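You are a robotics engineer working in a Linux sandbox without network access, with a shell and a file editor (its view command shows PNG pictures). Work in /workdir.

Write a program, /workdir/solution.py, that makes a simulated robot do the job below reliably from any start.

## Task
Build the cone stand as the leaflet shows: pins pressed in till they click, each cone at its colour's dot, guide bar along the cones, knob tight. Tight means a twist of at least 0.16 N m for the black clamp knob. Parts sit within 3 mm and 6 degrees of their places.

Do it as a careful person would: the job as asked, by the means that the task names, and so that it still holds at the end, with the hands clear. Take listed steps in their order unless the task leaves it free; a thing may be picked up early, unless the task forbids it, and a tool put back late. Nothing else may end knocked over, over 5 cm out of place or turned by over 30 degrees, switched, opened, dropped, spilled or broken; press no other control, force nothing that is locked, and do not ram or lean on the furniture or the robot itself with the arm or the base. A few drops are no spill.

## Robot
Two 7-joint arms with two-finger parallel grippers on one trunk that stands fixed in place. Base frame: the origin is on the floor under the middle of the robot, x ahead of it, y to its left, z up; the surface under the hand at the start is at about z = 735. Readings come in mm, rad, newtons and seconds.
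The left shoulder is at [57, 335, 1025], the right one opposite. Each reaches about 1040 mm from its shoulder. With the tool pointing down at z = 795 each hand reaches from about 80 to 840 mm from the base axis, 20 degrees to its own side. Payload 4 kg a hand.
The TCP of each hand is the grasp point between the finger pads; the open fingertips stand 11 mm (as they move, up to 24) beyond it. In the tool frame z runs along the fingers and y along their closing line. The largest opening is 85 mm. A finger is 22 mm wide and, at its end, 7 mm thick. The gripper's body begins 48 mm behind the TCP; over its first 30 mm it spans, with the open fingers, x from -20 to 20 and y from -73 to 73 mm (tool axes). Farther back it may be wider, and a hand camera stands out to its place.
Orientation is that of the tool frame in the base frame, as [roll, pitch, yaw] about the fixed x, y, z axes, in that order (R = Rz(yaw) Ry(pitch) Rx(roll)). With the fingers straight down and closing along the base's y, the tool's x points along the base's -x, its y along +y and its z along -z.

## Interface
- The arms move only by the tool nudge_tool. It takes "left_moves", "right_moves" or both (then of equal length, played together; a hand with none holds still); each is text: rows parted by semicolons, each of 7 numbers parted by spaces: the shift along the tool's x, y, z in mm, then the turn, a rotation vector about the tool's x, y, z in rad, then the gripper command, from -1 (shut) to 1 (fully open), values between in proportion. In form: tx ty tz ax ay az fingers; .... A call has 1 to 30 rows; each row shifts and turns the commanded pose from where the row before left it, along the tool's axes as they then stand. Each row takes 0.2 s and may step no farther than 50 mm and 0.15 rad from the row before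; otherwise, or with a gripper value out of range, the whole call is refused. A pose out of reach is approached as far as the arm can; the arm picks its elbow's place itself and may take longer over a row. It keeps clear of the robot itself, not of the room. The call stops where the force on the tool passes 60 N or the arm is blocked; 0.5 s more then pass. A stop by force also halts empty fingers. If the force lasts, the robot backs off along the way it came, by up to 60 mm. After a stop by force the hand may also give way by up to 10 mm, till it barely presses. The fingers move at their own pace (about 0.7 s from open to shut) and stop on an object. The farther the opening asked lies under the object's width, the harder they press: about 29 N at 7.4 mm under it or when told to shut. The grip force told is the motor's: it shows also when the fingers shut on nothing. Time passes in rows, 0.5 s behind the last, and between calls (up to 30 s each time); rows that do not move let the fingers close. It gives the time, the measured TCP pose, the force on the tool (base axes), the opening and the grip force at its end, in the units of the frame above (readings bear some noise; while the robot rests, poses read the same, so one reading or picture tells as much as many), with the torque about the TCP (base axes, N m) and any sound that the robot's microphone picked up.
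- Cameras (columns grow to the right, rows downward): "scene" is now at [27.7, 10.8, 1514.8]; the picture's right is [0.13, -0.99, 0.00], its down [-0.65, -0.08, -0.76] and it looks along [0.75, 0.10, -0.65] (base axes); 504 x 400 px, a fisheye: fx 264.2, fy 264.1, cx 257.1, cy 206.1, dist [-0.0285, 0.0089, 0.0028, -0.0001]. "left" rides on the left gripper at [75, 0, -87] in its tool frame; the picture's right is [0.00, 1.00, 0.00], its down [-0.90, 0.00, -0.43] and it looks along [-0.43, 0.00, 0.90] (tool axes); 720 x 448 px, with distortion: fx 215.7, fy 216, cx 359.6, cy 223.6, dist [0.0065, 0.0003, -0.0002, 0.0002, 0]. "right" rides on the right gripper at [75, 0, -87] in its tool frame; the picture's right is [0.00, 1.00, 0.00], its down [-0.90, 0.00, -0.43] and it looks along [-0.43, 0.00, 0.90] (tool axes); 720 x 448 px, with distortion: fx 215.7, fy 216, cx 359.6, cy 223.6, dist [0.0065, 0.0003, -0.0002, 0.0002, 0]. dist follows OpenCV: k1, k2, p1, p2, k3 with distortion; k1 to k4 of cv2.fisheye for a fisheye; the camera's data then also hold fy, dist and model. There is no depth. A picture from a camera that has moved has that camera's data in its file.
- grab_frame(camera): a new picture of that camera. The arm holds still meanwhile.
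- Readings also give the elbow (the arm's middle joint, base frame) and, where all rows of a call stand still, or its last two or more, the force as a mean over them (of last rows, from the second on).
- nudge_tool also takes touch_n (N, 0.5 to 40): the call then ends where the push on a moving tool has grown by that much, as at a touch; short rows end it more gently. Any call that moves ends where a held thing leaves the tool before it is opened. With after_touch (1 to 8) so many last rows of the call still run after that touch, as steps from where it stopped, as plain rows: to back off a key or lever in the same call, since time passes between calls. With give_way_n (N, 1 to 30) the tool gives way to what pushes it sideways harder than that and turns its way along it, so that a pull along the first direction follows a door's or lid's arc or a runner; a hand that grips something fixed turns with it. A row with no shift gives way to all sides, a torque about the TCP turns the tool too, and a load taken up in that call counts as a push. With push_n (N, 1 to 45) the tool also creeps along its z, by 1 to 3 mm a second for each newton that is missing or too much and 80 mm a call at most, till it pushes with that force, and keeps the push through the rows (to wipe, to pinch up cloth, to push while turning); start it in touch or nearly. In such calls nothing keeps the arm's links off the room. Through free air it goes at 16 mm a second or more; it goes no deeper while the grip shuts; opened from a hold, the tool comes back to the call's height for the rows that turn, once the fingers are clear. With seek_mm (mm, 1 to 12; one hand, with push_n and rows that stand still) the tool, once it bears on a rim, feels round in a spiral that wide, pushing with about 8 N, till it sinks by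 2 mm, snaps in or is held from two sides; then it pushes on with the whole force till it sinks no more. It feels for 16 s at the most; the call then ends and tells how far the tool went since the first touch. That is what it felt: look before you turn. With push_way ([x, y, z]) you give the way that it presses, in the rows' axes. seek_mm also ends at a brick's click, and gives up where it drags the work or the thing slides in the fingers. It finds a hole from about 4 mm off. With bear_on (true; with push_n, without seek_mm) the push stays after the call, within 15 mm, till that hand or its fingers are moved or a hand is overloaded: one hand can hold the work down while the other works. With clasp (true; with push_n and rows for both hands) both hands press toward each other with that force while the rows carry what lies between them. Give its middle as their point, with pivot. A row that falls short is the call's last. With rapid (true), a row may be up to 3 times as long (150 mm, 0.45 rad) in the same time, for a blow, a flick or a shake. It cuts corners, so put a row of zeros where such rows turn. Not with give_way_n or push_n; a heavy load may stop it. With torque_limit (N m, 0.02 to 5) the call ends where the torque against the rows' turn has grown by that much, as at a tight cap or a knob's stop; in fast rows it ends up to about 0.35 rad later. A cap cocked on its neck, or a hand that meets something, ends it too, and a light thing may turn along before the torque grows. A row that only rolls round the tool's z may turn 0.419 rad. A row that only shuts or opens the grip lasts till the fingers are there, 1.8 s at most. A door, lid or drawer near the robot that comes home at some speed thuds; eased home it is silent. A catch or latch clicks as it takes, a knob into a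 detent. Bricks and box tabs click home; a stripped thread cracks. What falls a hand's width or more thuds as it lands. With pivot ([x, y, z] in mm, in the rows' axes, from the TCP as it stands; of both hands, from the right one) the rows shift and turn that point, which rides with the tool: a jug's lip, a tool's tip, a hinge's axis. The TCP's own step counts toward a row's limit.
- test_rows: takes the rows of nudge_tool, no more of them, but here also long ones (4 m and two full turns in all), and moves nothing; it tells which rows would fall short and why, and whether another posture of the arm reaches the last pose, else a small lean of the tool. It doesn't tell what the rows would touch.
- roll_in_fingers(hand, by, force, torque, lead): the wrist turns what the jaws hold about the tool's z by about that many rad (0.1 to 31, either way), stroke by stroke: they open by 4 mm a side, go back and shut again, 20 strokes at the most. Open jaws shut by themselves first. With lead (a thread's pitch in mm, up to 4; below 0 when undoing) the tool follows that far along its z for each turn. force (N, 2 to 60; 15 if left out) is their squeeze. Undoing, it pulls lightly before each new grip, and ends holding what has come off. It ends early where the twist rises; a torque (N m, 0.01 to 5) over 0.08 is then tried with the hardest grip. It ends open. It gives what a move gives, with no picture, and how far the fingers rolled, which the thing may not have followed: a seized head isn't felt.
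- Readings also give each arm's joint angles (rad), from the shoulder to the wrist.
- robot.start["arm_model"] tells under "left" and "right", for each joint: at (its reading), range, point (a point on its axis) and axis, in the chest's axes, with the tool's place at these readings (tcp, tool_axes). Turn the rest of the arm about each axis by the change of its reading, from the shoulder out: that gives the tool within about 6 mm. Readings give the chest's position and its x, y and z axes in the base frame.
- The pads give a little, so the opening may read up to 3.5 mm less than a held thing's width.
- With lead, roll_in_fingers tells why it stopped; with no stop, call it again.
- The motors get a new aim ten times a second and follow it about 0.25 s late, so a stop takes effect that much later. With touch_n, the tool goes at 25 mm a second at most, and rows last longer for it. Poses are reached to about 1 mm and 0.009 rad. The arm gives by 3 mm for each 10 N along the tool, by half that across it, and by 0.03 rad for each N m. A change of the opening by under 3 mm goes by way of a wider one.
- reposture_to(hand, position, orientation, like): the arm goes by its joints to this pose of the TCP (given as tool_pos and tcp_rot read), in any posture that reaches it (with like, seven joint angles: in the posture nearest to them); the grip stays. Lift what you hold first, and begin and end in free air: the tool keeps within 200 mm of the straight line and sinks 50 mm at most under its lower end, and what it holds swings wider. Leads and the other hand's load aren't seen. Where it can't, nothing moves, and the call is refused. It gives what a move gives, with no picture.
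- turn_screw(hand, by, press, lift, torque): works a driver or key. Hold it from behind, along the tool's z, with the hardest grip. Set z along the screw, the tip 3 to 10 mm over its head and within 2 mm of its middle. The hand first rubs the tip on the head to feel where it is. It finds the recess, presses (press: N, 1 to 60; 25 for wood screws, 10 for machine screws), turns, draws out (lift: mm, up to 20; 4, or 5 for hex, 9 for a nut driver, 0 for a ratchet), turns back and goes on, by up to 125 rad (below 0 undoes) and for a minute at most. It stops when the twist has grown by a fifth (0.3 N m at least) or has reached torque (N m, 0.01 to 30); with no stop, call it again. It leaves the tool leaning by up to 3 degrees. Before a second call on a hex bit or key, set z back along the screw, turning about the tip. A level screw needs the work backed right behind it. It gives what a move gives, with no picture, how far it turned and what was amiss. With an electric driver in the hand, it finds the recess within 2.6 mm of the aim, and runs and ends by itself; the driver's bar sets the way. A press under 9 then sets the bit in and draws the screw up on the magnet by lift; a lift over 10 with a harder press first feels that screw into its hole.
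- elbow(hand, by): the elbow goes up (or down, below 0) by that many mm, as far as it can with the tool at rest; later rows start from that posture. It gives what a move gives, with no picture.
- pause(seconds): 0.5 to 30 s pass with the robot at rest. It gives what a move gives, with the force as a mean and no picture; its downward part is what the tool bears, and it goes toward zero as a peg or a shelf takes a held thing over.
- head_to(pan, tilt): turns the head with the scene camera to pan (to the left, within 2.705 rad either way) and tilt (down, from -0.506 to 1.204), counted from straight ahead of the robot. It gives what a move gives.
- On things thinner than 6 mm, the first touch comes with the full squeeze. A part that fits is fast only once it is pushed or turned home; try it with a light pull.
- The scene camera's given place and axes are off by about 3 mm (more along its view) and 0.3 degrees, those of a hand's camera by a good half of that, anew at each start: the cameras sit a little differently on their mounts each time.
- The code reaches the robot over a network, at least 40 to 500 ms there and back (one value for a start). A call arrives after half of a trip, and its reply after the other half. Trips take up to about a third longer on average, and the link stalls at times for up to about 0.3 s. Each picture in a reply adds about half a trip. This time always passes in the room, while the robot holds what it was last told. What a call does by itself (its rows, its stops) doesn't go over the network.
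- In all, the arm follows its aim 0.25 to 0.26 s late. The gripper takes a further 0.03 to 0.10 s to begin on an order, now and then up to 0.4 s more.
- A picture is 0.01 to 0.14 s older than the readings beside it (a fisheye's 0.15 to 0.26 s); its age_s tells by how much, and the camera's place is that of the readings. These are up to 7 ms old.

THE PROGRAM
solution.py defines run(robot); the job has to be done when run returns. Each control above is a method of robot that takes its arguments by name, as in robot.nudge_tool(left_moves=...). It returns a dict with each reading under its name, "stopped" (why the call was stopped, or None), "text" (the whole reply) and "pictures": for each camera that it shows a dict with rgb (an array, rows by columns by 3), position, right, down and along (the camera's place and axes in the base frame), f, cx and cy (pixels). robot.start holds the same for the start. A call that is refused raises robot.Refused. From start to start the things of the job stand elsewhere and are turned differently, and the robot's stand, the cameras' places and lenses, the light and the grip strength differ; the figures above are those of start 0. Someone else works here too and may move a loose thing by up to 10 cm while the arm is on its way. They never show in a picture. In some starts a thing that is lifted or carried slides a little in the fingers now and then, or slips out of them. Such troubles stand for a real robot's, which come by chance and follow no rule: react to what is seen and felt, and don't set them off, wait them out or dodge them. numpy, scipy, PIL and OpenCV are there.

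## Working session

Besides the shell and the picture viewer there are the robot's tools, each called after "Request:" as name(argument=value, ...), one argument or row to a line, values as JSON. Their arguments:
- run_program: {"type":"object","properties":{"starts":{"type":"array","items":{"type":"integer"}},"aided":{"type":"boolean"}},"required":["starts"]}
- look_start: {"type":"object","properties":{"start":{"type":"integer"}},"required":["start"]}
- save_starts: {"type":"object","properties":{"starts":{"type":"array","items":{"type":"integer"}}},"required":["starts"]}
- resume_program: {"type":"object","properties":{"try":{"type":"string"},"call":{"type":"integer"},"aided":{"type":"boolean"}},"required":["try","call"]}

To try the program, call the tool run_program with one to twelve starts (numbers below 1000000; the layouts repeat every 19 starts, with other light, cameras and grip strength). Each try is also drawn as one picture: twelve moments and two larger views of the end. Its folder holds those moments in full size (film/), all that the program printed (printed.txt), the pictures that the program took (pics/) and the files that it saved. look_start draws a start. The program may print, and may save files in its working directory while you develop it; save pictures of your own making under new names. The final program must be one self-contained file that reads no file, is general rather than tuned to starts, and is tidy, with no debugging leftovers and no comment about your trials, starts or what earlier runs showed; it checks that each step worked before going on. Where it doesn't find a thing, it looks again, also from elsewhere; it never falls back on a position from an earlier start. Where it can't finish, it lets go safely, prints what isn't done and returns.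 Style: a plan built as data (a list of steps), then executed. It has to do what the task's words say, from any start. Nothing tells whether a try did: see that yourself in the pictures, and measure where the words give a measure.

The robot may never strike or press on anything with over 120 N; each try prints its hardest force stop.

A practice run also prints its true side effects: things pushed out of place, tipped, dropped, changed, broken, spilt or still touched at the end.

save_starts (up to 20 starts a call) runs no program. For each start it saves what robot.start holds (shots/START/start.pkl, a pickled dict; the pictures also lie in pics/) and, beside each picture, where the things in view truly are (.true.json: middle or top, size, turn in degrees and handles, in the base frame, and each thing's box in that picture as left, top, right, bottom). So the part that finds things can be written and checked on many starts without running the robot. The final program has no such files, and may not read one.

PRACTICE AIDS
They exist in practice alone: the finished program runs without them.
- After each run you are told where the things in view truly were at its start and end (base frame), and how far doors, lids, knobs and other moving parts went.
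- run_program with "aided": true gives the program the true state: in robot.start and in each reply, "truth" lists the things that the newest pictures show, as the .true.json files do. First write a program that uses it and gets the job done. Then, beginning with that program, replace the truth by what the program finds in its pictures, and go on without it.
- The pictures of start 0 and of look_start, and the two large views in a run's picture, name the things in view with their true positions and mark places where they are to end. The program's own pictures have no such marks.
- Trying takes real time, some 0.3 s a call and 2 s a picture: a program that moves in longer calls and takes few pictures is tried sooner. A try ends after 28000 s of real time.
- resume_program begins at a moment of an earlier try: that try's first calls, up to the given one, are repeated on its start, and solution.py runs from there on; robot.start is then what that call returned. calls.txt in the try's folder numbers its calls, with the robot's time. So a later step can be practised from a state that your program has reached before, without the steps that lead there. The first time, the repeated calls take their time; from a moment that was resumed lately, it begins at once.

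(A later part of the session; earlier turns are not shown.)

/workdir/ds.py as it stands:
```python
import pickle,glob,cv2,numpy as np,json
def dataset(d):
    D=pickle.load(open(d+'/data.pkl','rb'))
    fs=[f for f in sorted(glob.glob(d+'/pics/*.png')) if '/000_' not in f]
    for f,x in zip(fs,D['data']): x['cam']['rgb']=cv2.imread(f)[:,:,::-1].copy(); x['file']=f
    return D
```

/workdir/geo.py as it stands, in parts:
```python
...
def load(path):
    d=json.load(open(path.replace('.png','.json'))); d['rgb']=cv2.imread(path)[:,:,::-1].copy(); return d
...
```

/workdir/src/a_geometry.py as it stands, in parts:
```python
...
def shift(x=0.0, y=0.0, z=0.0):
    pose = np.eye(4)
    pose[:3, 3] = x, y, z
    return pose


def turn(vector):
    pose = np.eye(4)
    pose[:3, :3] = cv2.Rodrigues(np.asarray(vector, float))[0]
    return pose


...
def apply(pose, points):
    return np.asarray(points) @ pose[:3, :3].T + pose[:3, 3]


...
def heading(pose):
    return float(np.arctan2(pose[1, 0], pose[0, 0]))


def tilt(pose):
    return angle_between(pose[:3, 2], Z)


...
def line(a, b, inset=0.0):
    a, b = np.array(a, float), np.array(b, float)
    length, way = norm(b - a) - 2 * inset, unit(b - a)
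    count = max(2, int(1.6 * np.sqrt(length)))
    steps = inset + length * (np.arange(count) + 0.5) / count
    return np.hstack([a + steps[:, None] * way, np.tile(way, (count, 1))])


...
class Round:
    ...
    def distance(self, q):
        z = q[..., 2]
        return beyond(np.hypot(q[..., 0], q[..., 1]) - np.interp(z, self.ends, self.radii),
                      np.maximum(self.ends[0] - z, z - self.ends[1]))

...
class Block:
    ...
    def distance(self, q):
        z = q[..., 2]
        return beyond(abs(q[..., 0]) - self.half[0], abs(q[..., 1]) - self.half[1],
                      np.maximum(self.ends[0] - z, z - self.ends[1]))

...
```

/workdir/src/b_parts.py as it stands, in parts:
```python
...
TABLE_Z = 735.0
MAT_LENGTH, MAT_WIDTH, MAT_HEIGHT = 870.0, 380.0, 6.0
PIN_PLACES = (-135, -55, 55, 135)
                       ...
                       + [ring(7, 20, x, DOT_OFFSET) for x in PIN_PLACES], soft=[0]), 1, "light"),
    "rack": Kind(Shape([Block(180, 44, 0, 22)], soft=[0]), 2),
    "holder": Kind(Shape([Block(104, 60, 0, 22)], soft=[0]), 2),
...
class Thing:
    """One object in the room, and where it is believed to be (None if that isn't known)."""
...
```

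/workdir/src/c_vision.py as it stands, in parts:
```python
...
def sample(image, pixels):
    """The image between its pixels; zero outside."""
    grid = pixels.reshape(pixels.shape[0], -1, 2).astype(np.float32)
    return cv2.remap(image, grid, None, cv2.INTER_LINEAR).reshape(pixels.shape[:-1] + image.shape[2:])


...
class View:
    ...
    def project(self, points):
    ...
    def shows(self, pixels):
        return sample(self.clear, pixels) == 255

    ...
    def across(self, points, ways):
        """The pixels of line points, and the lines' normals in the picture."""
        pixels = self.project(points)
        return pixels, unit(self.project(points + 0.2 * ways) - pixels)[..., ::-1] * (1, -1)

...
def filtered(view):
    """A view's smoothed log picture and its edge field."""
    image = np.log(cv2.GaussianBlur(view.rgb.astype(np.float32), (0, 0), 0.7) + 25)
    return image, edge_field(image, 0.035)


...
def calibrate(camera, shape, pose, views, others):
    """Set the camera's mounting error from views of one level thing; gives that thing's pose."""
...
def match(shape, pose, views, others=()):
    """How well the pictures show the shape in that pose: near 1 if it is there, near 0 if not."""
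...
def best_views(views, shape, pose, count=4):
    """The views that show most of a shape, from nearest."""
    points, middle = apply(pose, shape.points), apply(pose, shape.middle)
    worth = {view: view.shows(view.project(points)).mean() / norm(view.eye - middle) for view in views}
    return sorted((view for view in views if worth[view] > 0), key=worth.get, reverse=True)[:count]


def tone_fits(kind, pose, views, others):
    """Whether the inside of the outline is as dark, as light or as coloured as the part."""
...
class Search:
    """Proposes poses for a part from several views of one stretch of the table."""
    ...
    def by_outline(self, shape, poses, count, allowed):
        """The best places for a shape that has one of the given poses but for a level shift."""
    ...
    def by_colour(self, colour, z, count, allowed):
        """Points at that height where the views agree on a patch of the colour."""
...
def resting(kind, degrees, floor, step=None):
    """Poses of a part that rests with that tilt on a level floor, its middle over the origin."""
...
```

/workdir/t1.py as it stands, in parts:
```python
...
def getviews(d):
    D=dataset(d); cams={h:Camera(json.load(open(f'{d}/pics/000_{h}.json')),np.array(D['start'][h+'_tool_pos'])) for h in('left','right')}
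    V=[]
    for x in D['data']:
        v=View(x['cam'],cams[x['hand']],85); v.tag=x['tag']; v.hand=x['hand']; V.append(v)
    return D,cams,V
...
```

View /workdir/tmp/m.png

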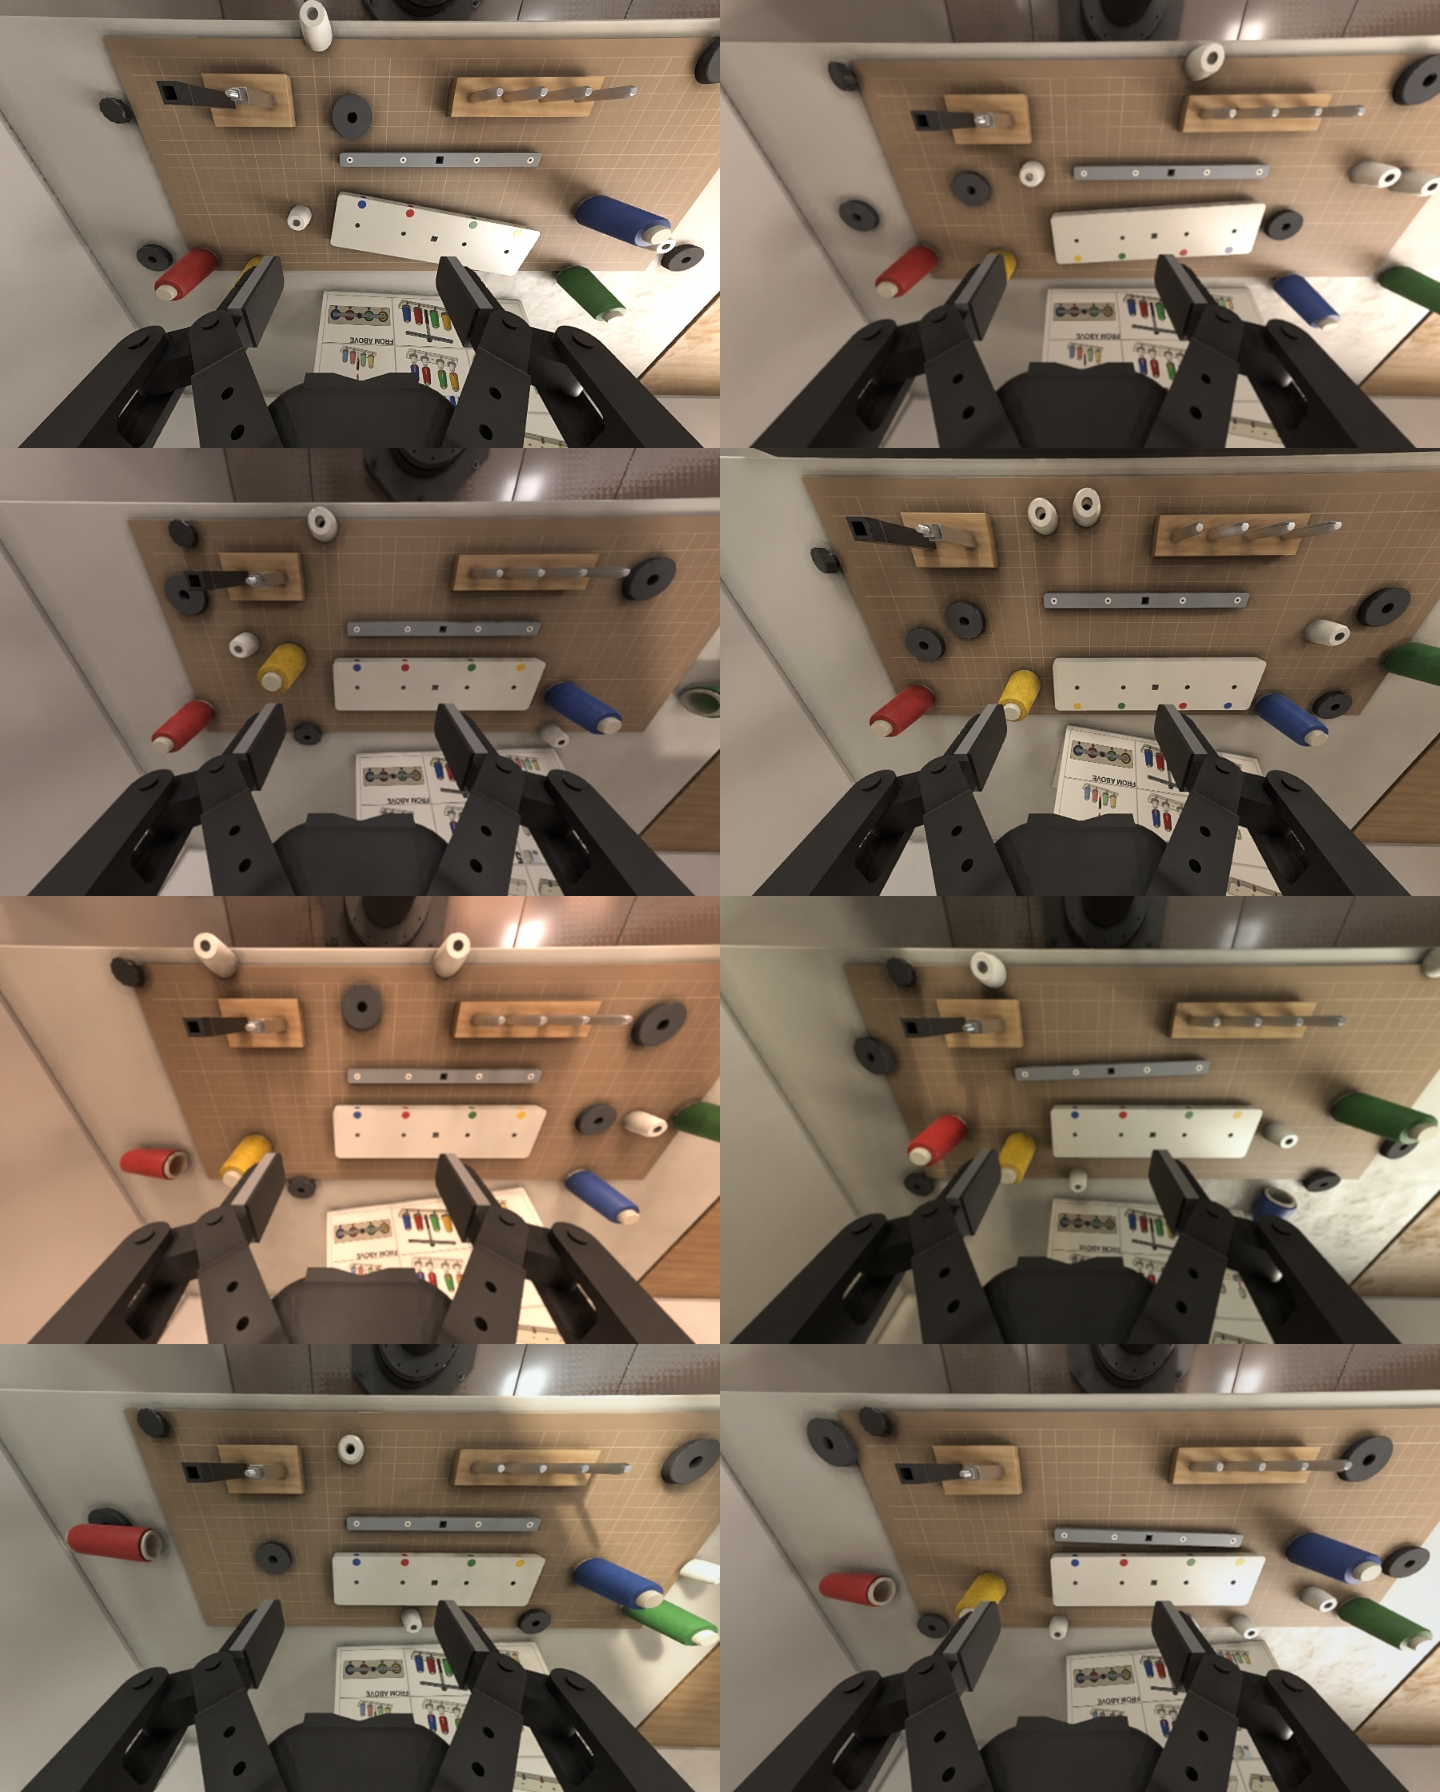

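```bash
cd /workdir && cat > src/d_scene.py <<'E'
# ---------------------------------------------------------------- the scene

CONTENTS = (["base", "mat", "leaflet", "rack", "holder", "lower mast", "upper mast", "bar"]
            + 4 * ["pin"] + [colour + " cone" for colour in HUES]
            + 4 * ["pad"] + 4 * ["insert"] + ["knob"])
SURE = 0.42    # the match from which a thing counts as seen


class Scene:
    """What stands where on the table."""

    def __init__(self):
        self.things = [Thing(name) for name in CONTENTS]
        self.base, self.mat, self.leaflet, self.rack, self.holder = self.things[:5]

    def named(self, name):
        return [thing for thing in self.things if thing.name == name]

    def others(self, *these):
        """The things of known place that stand up from the table, but for these."""
        return [thing for thing in self.things
                if thing.pose is not None and thing is not self.mat and thing not in these]

    def off_mat(self, points):
        """How far points lie outside the mat's edge; below zero inside it."""
        q = apply(inv(self.mat.pose), points)
        return np.maximum(abs(q[..., 0]) - MAT_LENGTH / 2, abs(q[..., 1]) - MAT_WIDTH / 2)

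    def floor(self, points):
        return TABLE_Z + MAT_HEIGHT * (self.mat.pose is None or self.off_mat(points) < 0)

    def vacant(self, points, thing):
        """Which places on the table are open for the middle of a thing."""
        points = points * (1, 1, 0) + Z * (TABLE_Z + 12)
        free = np.ones(points.shape[:-1], bool)
        if self.mat.pose is not None:
            free &= self.off_mat(points) < 230
        if self.leaflet.pose is not None:
            q = apply(inv(self.leaflet.pose), points)
            free &= (abs(q[..., 0]) > 215) | (q[..., 1] < 0)
        for other in self.others(thing, self.leaflet):
            if tilt(other.pose) < 30 * DEG:
                free &= other.distance(points) > 3
        return free

    def proposals(self, thing, search):
        """Poses in which the search takes the thing to be possible."""
        kind, vacant = thing.kind, lambda points: self.vacant(points, thing)
        if thing is self.mat:
            poses = [pose for pose in resting(kind, 0, TABLE_Z) if abs(pose[0, 0]) < 0.25]
            return search.by_outline(kind.shape, poses, 3, lambda points: True)
        if thing is self.leaflet:
            poses = [shift(z=TABLE_Z + 4) @ turn(Z * angle * DEG) @ turn(X * -LEAFLET_LEAN)
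                     for angle in range(-116, -63, 2)]
            return search.by_outline(kind.shape, poses, 5, lambda points: self.off_mat(points) > -40)
        if kind.tone in HUES:
            return [shift(*point[:2]) @ pose
                    for degrees, height in zip(kind.rests, (65, 35))
                    for point in search.by_colour(kind.tone, TABLE_Z + height, 2, vacant)
                    for pose in resting(kind, degrees, self.floor(point), 30 * DEG)]
        found = []
        for degrees in kind.rests:
            poses = resting(kind, degrees, TABLE_Z + MAT_HEIGHT)
            found += search.by_outline(kind.shape, poses, 4 if degrees or kind.sides else 12, vacant)
        return found + [pose @ turn(Z * np.pi) for pose in found if kind.sides == 1]

    def judge(self, thing, pose, views):
        """The pose fitted to the views, and how well they bear it out."""
        shape, others = thing.shape, self.others(thing)
        views = best_views(views, shape, pose, 8 if shape.radius > 200 else 4)
        pose = fit(shape, pose, views, SLIDING, others, (12, 8, 5) if shape.radius > 50 else (6, 4))
        level = thing.name in ("base", "mat", "rack", "holder")
        pose = fit(shape, pose, views, SLIDING if level else FREE, others)
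        return pose, match(shape, pose, views, others) * tone_fits(thing.kind, pose, views, others)
E
cat > t2.py <<'E'
exec(open('t1.py').read().split("if __name__")[0]); exec(open('src/d_scene.py').read())
def prep(d):
    D,cams,V=getviews(d); S=[v for v in V if v.tag=='survey']; sc=Scene()
    tb=[t for t in D['truth'] if 'base' in t['name']][0]
    p=shift(*tb['centre'][:2],741)@turn(Z*tb['yaw']*DEG)
    for h in cams: q=calibrate(cams[h],sc.base.shape,p,[v for v in V if v.hand==h][1:],())
    sc.base.pose=q
    return D,cams,V,S,sc
if __name__=='__main__':
  out={}
  for d in sorted(glob.glob('runs/009*')):
    D,cams,V,S,sc=prep(d); s=Search(S,(130,-850),(1100,850),3); print(d)
    for t in sc.things[1:5]+sc.named('bar'):
        t0=time.time(); P=sc.proposals(t,s); t1=time.time()
        R=sorted((sc.judge(t,p,S) for p in P),key=lambda r:-r[1]); t.pose=R[0][0]
        print('  ',t.name,t.pose[:3,3],round(heading(t.pose)/DEG,1),round(tilt(t.pose)/DEG,1),np.array([r[1] for r in R]),round(t1-t0,1),round(time.time()-t1,1))
    out[d]=[t.pose for t in sc.things]
  pickle.dump(out,open('tmp/poses.pkl','wb'))
E
python t2.py
```

```text
runs/009_start20
   mat [ 565.5  -104.84  735.  ] 90.1 0.0 [0.5  0.49 0.48] 0.6 0.2
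   leaflet [377.21 -29.9  738.12] -90.1 29.6 [0.23 0.18 0.18 0.16 0.16] 0.7 0.2
   rack [ 407.05 -385.41  741.  ] 90.2 0.0 [0.32 0.28 0.27 0.24] 0.4 0.1
   holder [ 465.32 -374.58  741.  ] 90.0 0.0 [0.68 0.31 0.28 0.24] 0.2 0.1
   bar [ 540.91 -244.39  740.92] 90.3 1.1 [0.36 0.34 0.17 0.15] 1.2 0.2
runs/009_start22
   mat [466.47  -5.74 735.  ] 90.1 0.0 [0.58 0.54 0.52] 0.5 0.2
   leaflet [292.59 -75.53 738.25] -89.4 30.2 [0.22 0.22 0.21 0.2  0.19] 0.7 0.2
   rack [317.66 146.57 741.  ] 91.5 0.0 [0.56 0.51 0.38 0.38] 0.4 0.1
   holder [ 365.42 -292.51  741.  ] 90.4 0.0 [0.43 0.41 0.37 0.33] 0.2 0.1
   bar [276.3  461.91 739.8 ] 89.5 26.5 [0.26 0.25 0.18 0.17] 1.2 0.1
runs/009_start23
   mat [ 567.1  -108.69  735.  ] 90.0 0.0 [0.58 0.53 0.5 ] 0.5 0.1
   leaflet [392.86 -58.58 738.8 ] -90.3 30.2 [0.23 0.21 0.21 0.2  0.19] 0.7 0.2
   rack [360.63 -26.34 741.  ] 90.6 0.0 [0.37 0.36 0.34 0.28] 0.4 0.1
   holder [ 465.42 -375.35  741.  ] 90.1 0.0 [0.63 0.46 0.42 0.31] 0.2 0.1
   bar [654.77 505.01 731.19] -3.0 19.8 [0.41 0.4  0.22 0.2 ] 1.1 0.1
runs/009_start24
   mat [367.91  43.27 735.  ] 90.1 0.0 [0.6  0.6  0.59] 0.5 0.1
   leaflet [169.6   28.6  737.67] -90.2 31.2 [0.2  0.18 0.17 0.16 0.13] 0.7 0.1
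   rack [466.39 680.31 741.  ] 179.8 0.0 [0.21 0.19 0.15 0.14] 0.4 0.1
   holder [ 265.56 -225.17  741.  ] 89.7 0.0 [0.66 0.51 0.33 0.26] 0.2 0.1
   bar [ 333.22 -585.36  731.97] -1.9 12.5 [0.34 0.21 0.21 0.16] 1.2 0.1
runs/009_start26
   mat [466.51  31.67 735.  ] 89.9 0.0 [0.52 0.5  0.43] 0.5 0.2
   leaflet [292.38 269.43 738.57] -89.4 30.0 [0.25 0.25 0.23 0.22 0.22] 0.7 0.2
   rack [609.96 -39.75 741.  ] 89.9 0.0 [0.36 0.35 0.31 0.3 ] 0.4 0.1
   holder [ 364.29 -224.58  741.  ] 89.8 0.0 [0.72 0.55 0.38 0.34] 0.2 0.1
   bar [440.26  40.02 741.36] 90.0 1.6 [0.86 0.43 0.38 0.34] 1.2 0.2
runs/009_start27
   mat [465.65  26.05 735.  ] 90.1 0.0 [0.57 0.56 0.46] 0.5 0.2
   leaflet [290.44  53.12 738.43] -88.6 29.4 [0.2  0.19 0.18 0.18 0.16] 0.7 0.2
   rack [260.01 254.92 741.  ] 89.9 0.0 [0.51 0.49 0.48 0.16] 0.4 0.1
   holder [ 364.91 -225.82  741.  ] 89.9 0.0 [0.68 0.49 0.35 0.27] 0.2 0.1
   bar [ 437.08 -173.31  740.86] 92.2 4.1 [0.34 0.21 0.2  0.18] 1.1 0.1
runs/009_start31
   mat [516.64 -67.96 735.  ] 90.1 0.0 [0.62 0.55 0.53] 0.5 0.2
   leaflet [339.75 -95.46 738.22] -89.4 28.6 [0.2  0.19 0.15 0.14 0.14] 0.7 0.2
   rack [ 310.11 -154.64  741.  ] 90.3 0.0 [0.51 0.48 0.4  0.36] 0.4 0.1
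   holder [ 415.47 -325.82  741.  ] 90.0 0.0 [0.63 0.36 0.26 0.25] 0.2 0.1
   bar [334.12  15.54 732.74] 90.1 7.2 [0.2  0.19 0.19 0.17] 1.1 0.1
runs/009_start35
   mat [514.96 -55.72 735.  ] 90.1 0.0 [0.48 0.48 0.46] 0.5 0.2
   leaflet [342.69 -21.05 738.93] -89.7 29.3 [0.28 0.26 0.26 0.26 0.23] 0.7 0.2
   rack [ 363.19 -365.84  741.  ] 89.9 0.0 [0.54 0.46 0.45 0.42] 0.4 0.1
   holder [ 415.43 -325.14  741.  ] 89.8 0.0 [0.66 0.37 0.34 0.31] 0.2 0.1
   bar [ 352.22 -267.44  736.99] 89.9 6.5 [0.29 0.25 0.22 0.14] 1.1 0.1
```

```bash
cd /workdir && cat > t3.py <<'E'
exec(open('t2.py').read().split("\nif __name__")[0])
def rect(v,pose,x0,x1,y0,y1,s):
    g=np.stack(np.meshgrid(np.arange(x0,x1,1/s),np.arange(y0,y1,1/s),[0.]),-1)[:,:,0]
    im=sample(v.rgb,v.project(apply(pose,g)))[:,:,::-1].copy()
    for x in range(int(np.ceil(x0/10))*10,int(x1),10):
        u=int((x-x0)*s); cv2.line(im,(u,0),(u,10 if x%50==0 else 4),(255,0,0),1)
        if x%50==0: cv2.putText(im,str(x),(u-10,22),0,.35,(255,0,0))
    for y in range(int(np.ceil(y0/10))*10,int(y1),10):
        u=int((y-y0)*s); cv2.line(im,(0,u),(10 if y%50==0 else 4,u),(255,0,0),1)
        if y%50==0: cv2.putText(im,str(y),(12,u+3),0,.35,(255,0,0))
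    return im
def scan(views,pose,a,b,d,rng,others=()):
    "edge agreement of a line shifted along d"
    out=[]
    for o in rng:
        e=line(np.array(a)+np.array(d)*o,np.array(b)+np.array(d)*o); e=np.vstack([e+[*(k*e[0,3:]),0,0,0] for k in(-2,0,2)]); p,w=apply(pose,e[:,:3]),e[:,3:]@pose[:3,:3].T; r=[]
        for v in views:
            px,n=v.across(p,w); ok=v.shows(px)
            if ok.any():
                I=filtered(v)[0]; r+=list(norm(sample(I,px+.5*n)-sample(I,px-.5*n),axis=1)[ok])
        out.append(np.median(r))
    out=np.array(out); pk=[(round(rng[i],1),round(float(out[i]),2)) for i in range(1,len(out)-1) if out[i]>=out[max(0,i-4):i+5].max() and out[i]>.3*out.max()]
    return [(float(a),b) for a,b in pk]
if __name__=='__main__':
  P=pickle.load(open('tmp/poses.pkl','rb'))
  for d in ['runs/009_start26','runs/009_start24','runs/009_start35']:
    D,cams,V,S,sc=prep(d); V=[v for v in V if v.tag!='close']; mat=P[d][1]; C=[v for v in V if v.tag=='cal']
    print(d,'mat',mat[:3,3])
    for s in(-1,1): print(' x',s,scan(V,mat,(0,-150,6),(0,150,6),s*X,np.arange(415,460,.25)),' y',scan(V,mat,(-400,0,6),(400,0,6),s*Y,np.arange(170,215,.25)))
    h=P[d][4]; print('holder',h[:3,3])
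    for z in (20,22,24):
      for s in(-1,1): print(z,' x',s,scan(V,h,(0,-25,z),(0,25,z),s*X,np.arange(40,65,.25)),' y',scan(V,h,(-45,0,z),(45,0,z),s*Y,np.arange(20,40,.25)))
    r=shift(h[0,3]-5,h[1,3]+360,741)@turn(Z*np.pi/2)
    for z in (18,20,22,24):
      for s in(-1,1): print(z,'rack x',s,scan(V,r,(0,-18,z),(0,18,z),s*X,np.arange(75,105,.25)),' y',scan(V,r,(-80,0,z),(80,0,z),s*Y,np.arange(12,35,.25)))
E
python t3.py
```

```text
runs/009_start26 mat [466.51  31.67 735.  ]
 x -1 [(434.2, 0.1)]  y [(192.2, 0.1)]
 x 1 [(425.2, 0.05), (428.8, 0.05), (447.0, 0.14)]  y [(170.2, 0.09), (190.0, 0.25)]
holder [ 364.29 -224.58  741.  ]
20  x -1 [(54.5, 0.15)]  y [(29.5, 0.2), (36.2, 0.14), (38.8, 0.08)]
20  x 1 [(50.5, 0.17), (62.8, 0.06)]  y [(30.2, 0.3)]
22  x -1 [(51.5, 0.14)]  y [(30.2, 0.21), (37.2, 0.13), (39.2, 0.08)]
22  x 1 [(52.2, 0.17), (64.2, 0.05)]  y [(29.8, 0.26)]
24  x -1 [(40.5, 0.02), (50.0, 0.05), (51.8, 0.03), (58.5, 0.04), (61.0, 0.02), (64.5, 0.02)]  y [(31.0, 0.2), (37.8, 0.12)]
24  x 1 [(54.2, 0.16)]  y [(29.0, 0.16)]
18 rack x -1 [(93.0, 0.35)]  y [(22.8, 0.29), (27.0, 0.1), (29.8, 0.1), (31.0, 0.1)]
18 rack x 1 [(78.0, 0.06), (91.8, 0.17)]  y [(21.8, 0.19)]
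20 rack x -1 [(93.0, 0.35)]  y [(23.5, 0.29), (26.8, 0.09), (31.5, 0.1)]
20 rack x 1 [(76.5, 0.07), (91.0, 0.15)]  y [(21.2, 0.16)]
22 rack x -1 [(93.2, 0.32)]  y [(24.0, 0.26), (31.0, 0.09), (32.8, 0.1)]
22 rack x 1 [(75.5, 0.07), (90.0, 0.12)]  y [(19.8, 0.14)]
24 rack x -1 [(76.2, 0.09), (92.0, 0.28), (93.2, 0.26)]  y [(25.0, 0.19), (30.5, 0.09), (34.2, 0.1)]
24 rack x 1 [(75.2, 0.05), (88.8, 0.1)]  y [(19.0, 0.07), (21.2, 0.04), (25.8, 0.03), (28.5, 0.02)]
runs/009_start24 mat [367.91  43.27 735.  ]
 x -1 [(443.2, 0.11), (445.2, 0.12)]  y [(170.2, 0.05), (172.8, 0.04), (190.0, 0.13)]
 x 1 [(417.0, 0.05), (435.0, 0.12)]  y [(189.8, 0.55), (205.0, 0.3)]
holder [ 265.56 -225.17  741.  ]
20  x -1 [(52.8, 0.27)]  y [(30.2, 0.31)]
20  x 1 [(51.5, 0.13)]  y [(30.8, 0.39)]
22  x -1 [(51.5, 0.28)]  y [(29.8, 0.3)]
22  x 1 [(53.0, 0.13), (63.8, 0.05)]  y [(30.2, 0.4)]
24  x -1 [(51.0, 0.19), (53.5, 0.06)]  y [(30.2, 0.29)]
24  x 1 [(54.8, 0.11), (62.8, 0.03)]  y [(30.0, 0.39)]
18 rack x -1 [(92.8, 0.26)]  y [(21.2, 0.25), (32.2, 0.13)]
18 rack x 1 [(92.0, 0.2)]  y [(23.0, 0.21)]
20 rack x -1 [(92.8, 0.28)]  y [(22.5, 0.28), (33.5, 0.13)]
20 rack x 1 [(91.2, 0.21)]  y [(22.0, 0.21)]
22 rack x -1 [(92.5, 0.26)]  y [(23.8, 0.28), (34.5, 0.11)]
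22 rack x 1 [(90.0, 0.21)]  y [(21.2, 0.13), (23.0, 0.05)]
24 rack x -1 [(92.5, 0.19), (94.8, 0.07), (101.0, 0.07)]  y [(25.0, 0.21), (33.8, 0.09)]
24 rack x 1 [(88.5, 0.18)]  y [(14.0, 0.02), (18.0, 0.04), (22.5, 0.06), (29.5, 0.03)]
runs/009_start35 mat [514.96 -55.72 735.  ]
 x -1 [(444.0, 0.09), (446.5, 0.08)]  y [(170.5, 0.05), (189.5, 0.11)]
 x 1 [(434.8, 0.17)]  y [(172.8, 0.13), (188.2, 0.24)]
holder [ 415.43 -325.14  741.  ]
20  x -1 [(52.8, 0.18)]  y [(30.2, 0.12), (36.5, 0.08)]
20  x 1 [(50.5, 0.06), (54.0, 0.05), (58.2, 0.03), (62.8, 0.05)]  y [(31.0, 0.28)]
22  x -1 [(50.5, 0.15)]  y [(30.2, 0.12), (37.2, 0.08), (39.2, 0.04)]
22  x 1 [(52.2, 0.07), (55.0, 0.04), (59.2, 0.03), (63.0, 0.04)]  y [(29.8, 0.26)]
24  x -1 [(48.0, 0.1), (50.0, 0.04), (53.5, 0.03), (57.2, 0.04), (62.2, 0.03)]  y [(31.0, 0.11), (37.8, 0.07)]
24  x 1 [(54.0, 0.06), (57.0, 0.03), (60.2, 0.03), (64.2, 0.04)]  y [(30.2, 0.2), (37.0, 0.07)]
18 rack x -1 [(91.2, 0.3)]  y [(21.2, 0.15), (27.2, 0.05), (29.0, 0.06), (30.5, 0.06)]
18 rack x 1 [(93.2, 0.13)]  y [(23.2, 0.25)]
20 rack x -1 [(92.0, 0.32)]  y [(22.0, 0.16), (29.8, 0.06), (31.2, 0.06)]
20 rack x 1 [(91.8, 0.12)]  y [(21.8, 0.23)]
22 rack x -1 [(92.0, 0.24)]  y [(20.0, 0.04), (23.2, 0.1), (30.2, 0.07), (32.5, 0.05)]
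22 rack x 1 [(77.8, 0.02), (90.5, 0.08), (92.5, 0.04), (99.8, 0.03), (102.5, 0.03), (104.0, 0.03)]  y [(21.0, 0.15), (23.5, 0.08)]
24 rack x -1 [(91.2, 0.16), (97.0, 0.05)]  y [(13.8, 0.02), (21.0, 0.04), (24.8, 0.07), (31.0, 0.06)]
24 rack x 1 [(76.2, 0.03), (79.5, 0.02), (84.8, 0.02), (86.2, 0.01), (89.5, 0.04), (91.0, 0.03), (93.0, 0.02), (97.5, 0.02), (99.8, 0.03), (102.0, 0.03), (104.0, 0.03)]  y [(14.8, 0.03), (18.2, 0.04), (20.2, 0.05), (23.8, 0.07), (31.0, 0.04)]
```

```bash
cd /workdir && sed -i 's/= 870.0, 380.0/= 880.0, 380.0/; s/Block(180, 44, 0, 22)/Block(184, 44, 0, 20)/' src/b_parts.py && python - <<'E'
s=open('src/d_scene.py').read()
s=s.replace("lambda points: self.off_mat(points) > -40)","lambda points: points[..., 0] > self.mat.pose[0, 3] + MAT_WIDTH / 3)")
open('src/d_scene.py','w').write(s)
E
python t2.py && python - <<'E'
exec(open('t3.py').read().split("\nif __name__")[0])
P=pickle.load(open('tmp/poses.pkl','rb')); ims=[]
for d in ['runs/009_start26','runs/009_start24']:
    D,cams,V,S,sc=prep(d); L=P[d][2]@turn(X*np.pi/2)
    ims.append(np.hstack([rect(v,L,-230,230,-20,320,1.5) for v in (V[6],V[7])]))
cv2.imwrite('tmp/m.png',np.vstack(ims))
E
```

```text
runs/009_start20
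   mat [ 564.89 -109.64  735.  ] 89.9 0.0 [0.64 0.52 0.44] 0.6 0.2
   leaflet [818.02 -94.74 734.01] -93.5 28.7 [0.64 0.46 0.44 0.41 0.41] 0.7 0.3
   rack [460.2 -14.6 741. ] 89.9 0.0 [0.69 0.47 0.45 0.43] 0.4 0.1
   holder [ 465.3  -374.55  741.  ] 90.1 0.0 [0.7  0.31 0.28 0.24] 0.3 0.1
   bar [ 540.25 -109.39  740.54] 90.0 0.5 [0.88 0.39 0.38 0.35] 1.2 0.2
runs/009_start22
   mat [466.44 -10.66 735.  ] 90.1 0.0 [0.69 0.58 0.55] 0.6 0.2
   leaflet [684.92 -10.21 739.73] -90.1 30.2 [0.64 0.43 0.4  0.39 0.38] 0.7 0.3
   rack [360.37  84.33 741.  ] 90.1 0.0 [0.77 0.57 0.53 0.49] 0.4 0.1
   holder [ 365.35 -275.98  741.  ] 90.0 0.0 [0.68 0.41 0.35 0.33] 0.3 0.1
   bar [440.55 -10.2  739.93] 90.1 0.6 [0.86 0.39 0.38 0.35] 1.2 0.2
runs/009_start23
   mat [ 567.12 -113.34  735.  ] 90.0 0.0 [0.67 0.54 0.48] 0.5 0.2
   leaflet [695.29 -99.98 740.52] -90.1 30.9 [0.25 0.21 0.2  0.15 0.13] 0.7 0.4
   rack [461.51 -15.71 741.  ] 89.4 0.0 [0.54 0.4  0.31 0.26] 0.4 0.1
   holder [ 465.5  -375.16  741.  ] 89.9 0.0 [0.62 0.46 0.42 0.31] 0.3 0.1
   bar [ 541.66 -110.21  739.21] 90.0 4.2 [0.84 0.38 0.38 0.33] 1.1 0.2
runs/009_start24
   mat [367.9   38.17 735.  ] 90.1 0.0 [0.73 0.6  0.58] 0.5 0.1
   leaflet [627.07 120.52 739.1 ] -102.6 30.2 [0.67 0.28 0.24 0.23 0.21] 0.7 0.4
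   rack [260.71 134.22 741.  ] 90.0 0.0 [0.76 0.57 0.44 0.43] 0.4 0.1
   holder [ 265.46 -225.    741.  ] 89.8 0.0 [0.69 0.5  0.38 0.37] 0.3 0.1
   bar [340.35  39.49 740.82] 90.0 0.4 [0.87 0.39 0.39 0.35] 1.1 0.2
runs/009_start26
   mat [466.53  39.44 735.  ] 89.9 0.0 [0.64 0.52 0.45] 0.5 0.1
   leaflet [590.27   9.13 739.32] -90.1 30.2 [0.16 0.14 0.14 0.14 0.13] 0.7 0.3
   rack [360.35 134.87 741.  ] 90.0 0.0 [0.73 0.52 0.52 0.4 ] 0.4 0.1
   holder [ 364.29 -224.58  741.  ] 89.8 0.0 [0.72 0.55 0.38 0.34] 0.3 0.1
   bar [440.38  39.98 741.32] 90.0 2.3 [0.86 0.39 0.39 0.34] 1.1 0.2
runs/009_start27
   mat [465.88  39.08 735.  ] 90.0 0.0 [0.64 0.52 0.49] 0.5 0.2
   leaflet [724.15  64.44 733.49] -94.0 29.0 [0.65 0.65 0.36 0.15 0.14] 0.7 0.3
   rack [359.95 134.35 741.  ] 90.0 0.0 [0.75 0.57 0.56 0.56] 0.4 0.1
   holder [ 364.9 -225.9  741. ] 89.9 0.0 [0.66 0.5  0.36 0.35] 0.3 0.1
   bar [430.96 -38.07 740.54] 92.3 0.3 [0.87 0.44 0.4  0.4 ] 1.1 0.2
runs/009_start31
   mat [516.57 -61.18 735.  ] 90.1 0.0 [0.68 0.52 0.5 ] 0.6 0.2
   leaflet [642.44 -24.09 740.31] -91.6 31.3 [0.16 0.13 0.13 0.11 0.11] 0.7 0.3
   rack [410.45  35.05 741.  ] 89.8 0.0 [0.66 0.5  0.43 0.41] 0.4 0.1
   holder [ 415.36 -325.38  741.  ] 90.0 0.0 [0.65 0.36 0.26 0.25] 0.3 0.1
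   bar [490.92 -60.   739.61] 90.0 1.9 [0.88 0.39 0.37 0.35] 1.2 0.2
runs/009_start35
   mat [515.05 -60.35 735.  ] 90.1 0.0 [0.61 0.43 0.42] 0.6 0.2
   leaflet [763.78  -8.71 740.18] -84.0 30.0 [0.6  0.48 0.13 0.13 0.12] 0.7 0.3
   rack [410.05  34.57 741.  ] 89.9 0.0 [0.75 0.63 0.52 0.4 ] 0.4 0.1
   holder [ 415.44 -325.34  741.  ] 90.0 0.0 [0.66 0.37 0.34 0.31] 0.3 0.1
   bar [513.54 -76.69 740.39] 87.9 1.3 [0.87 0.39 0.36 0.35] 1.1 0.2
```

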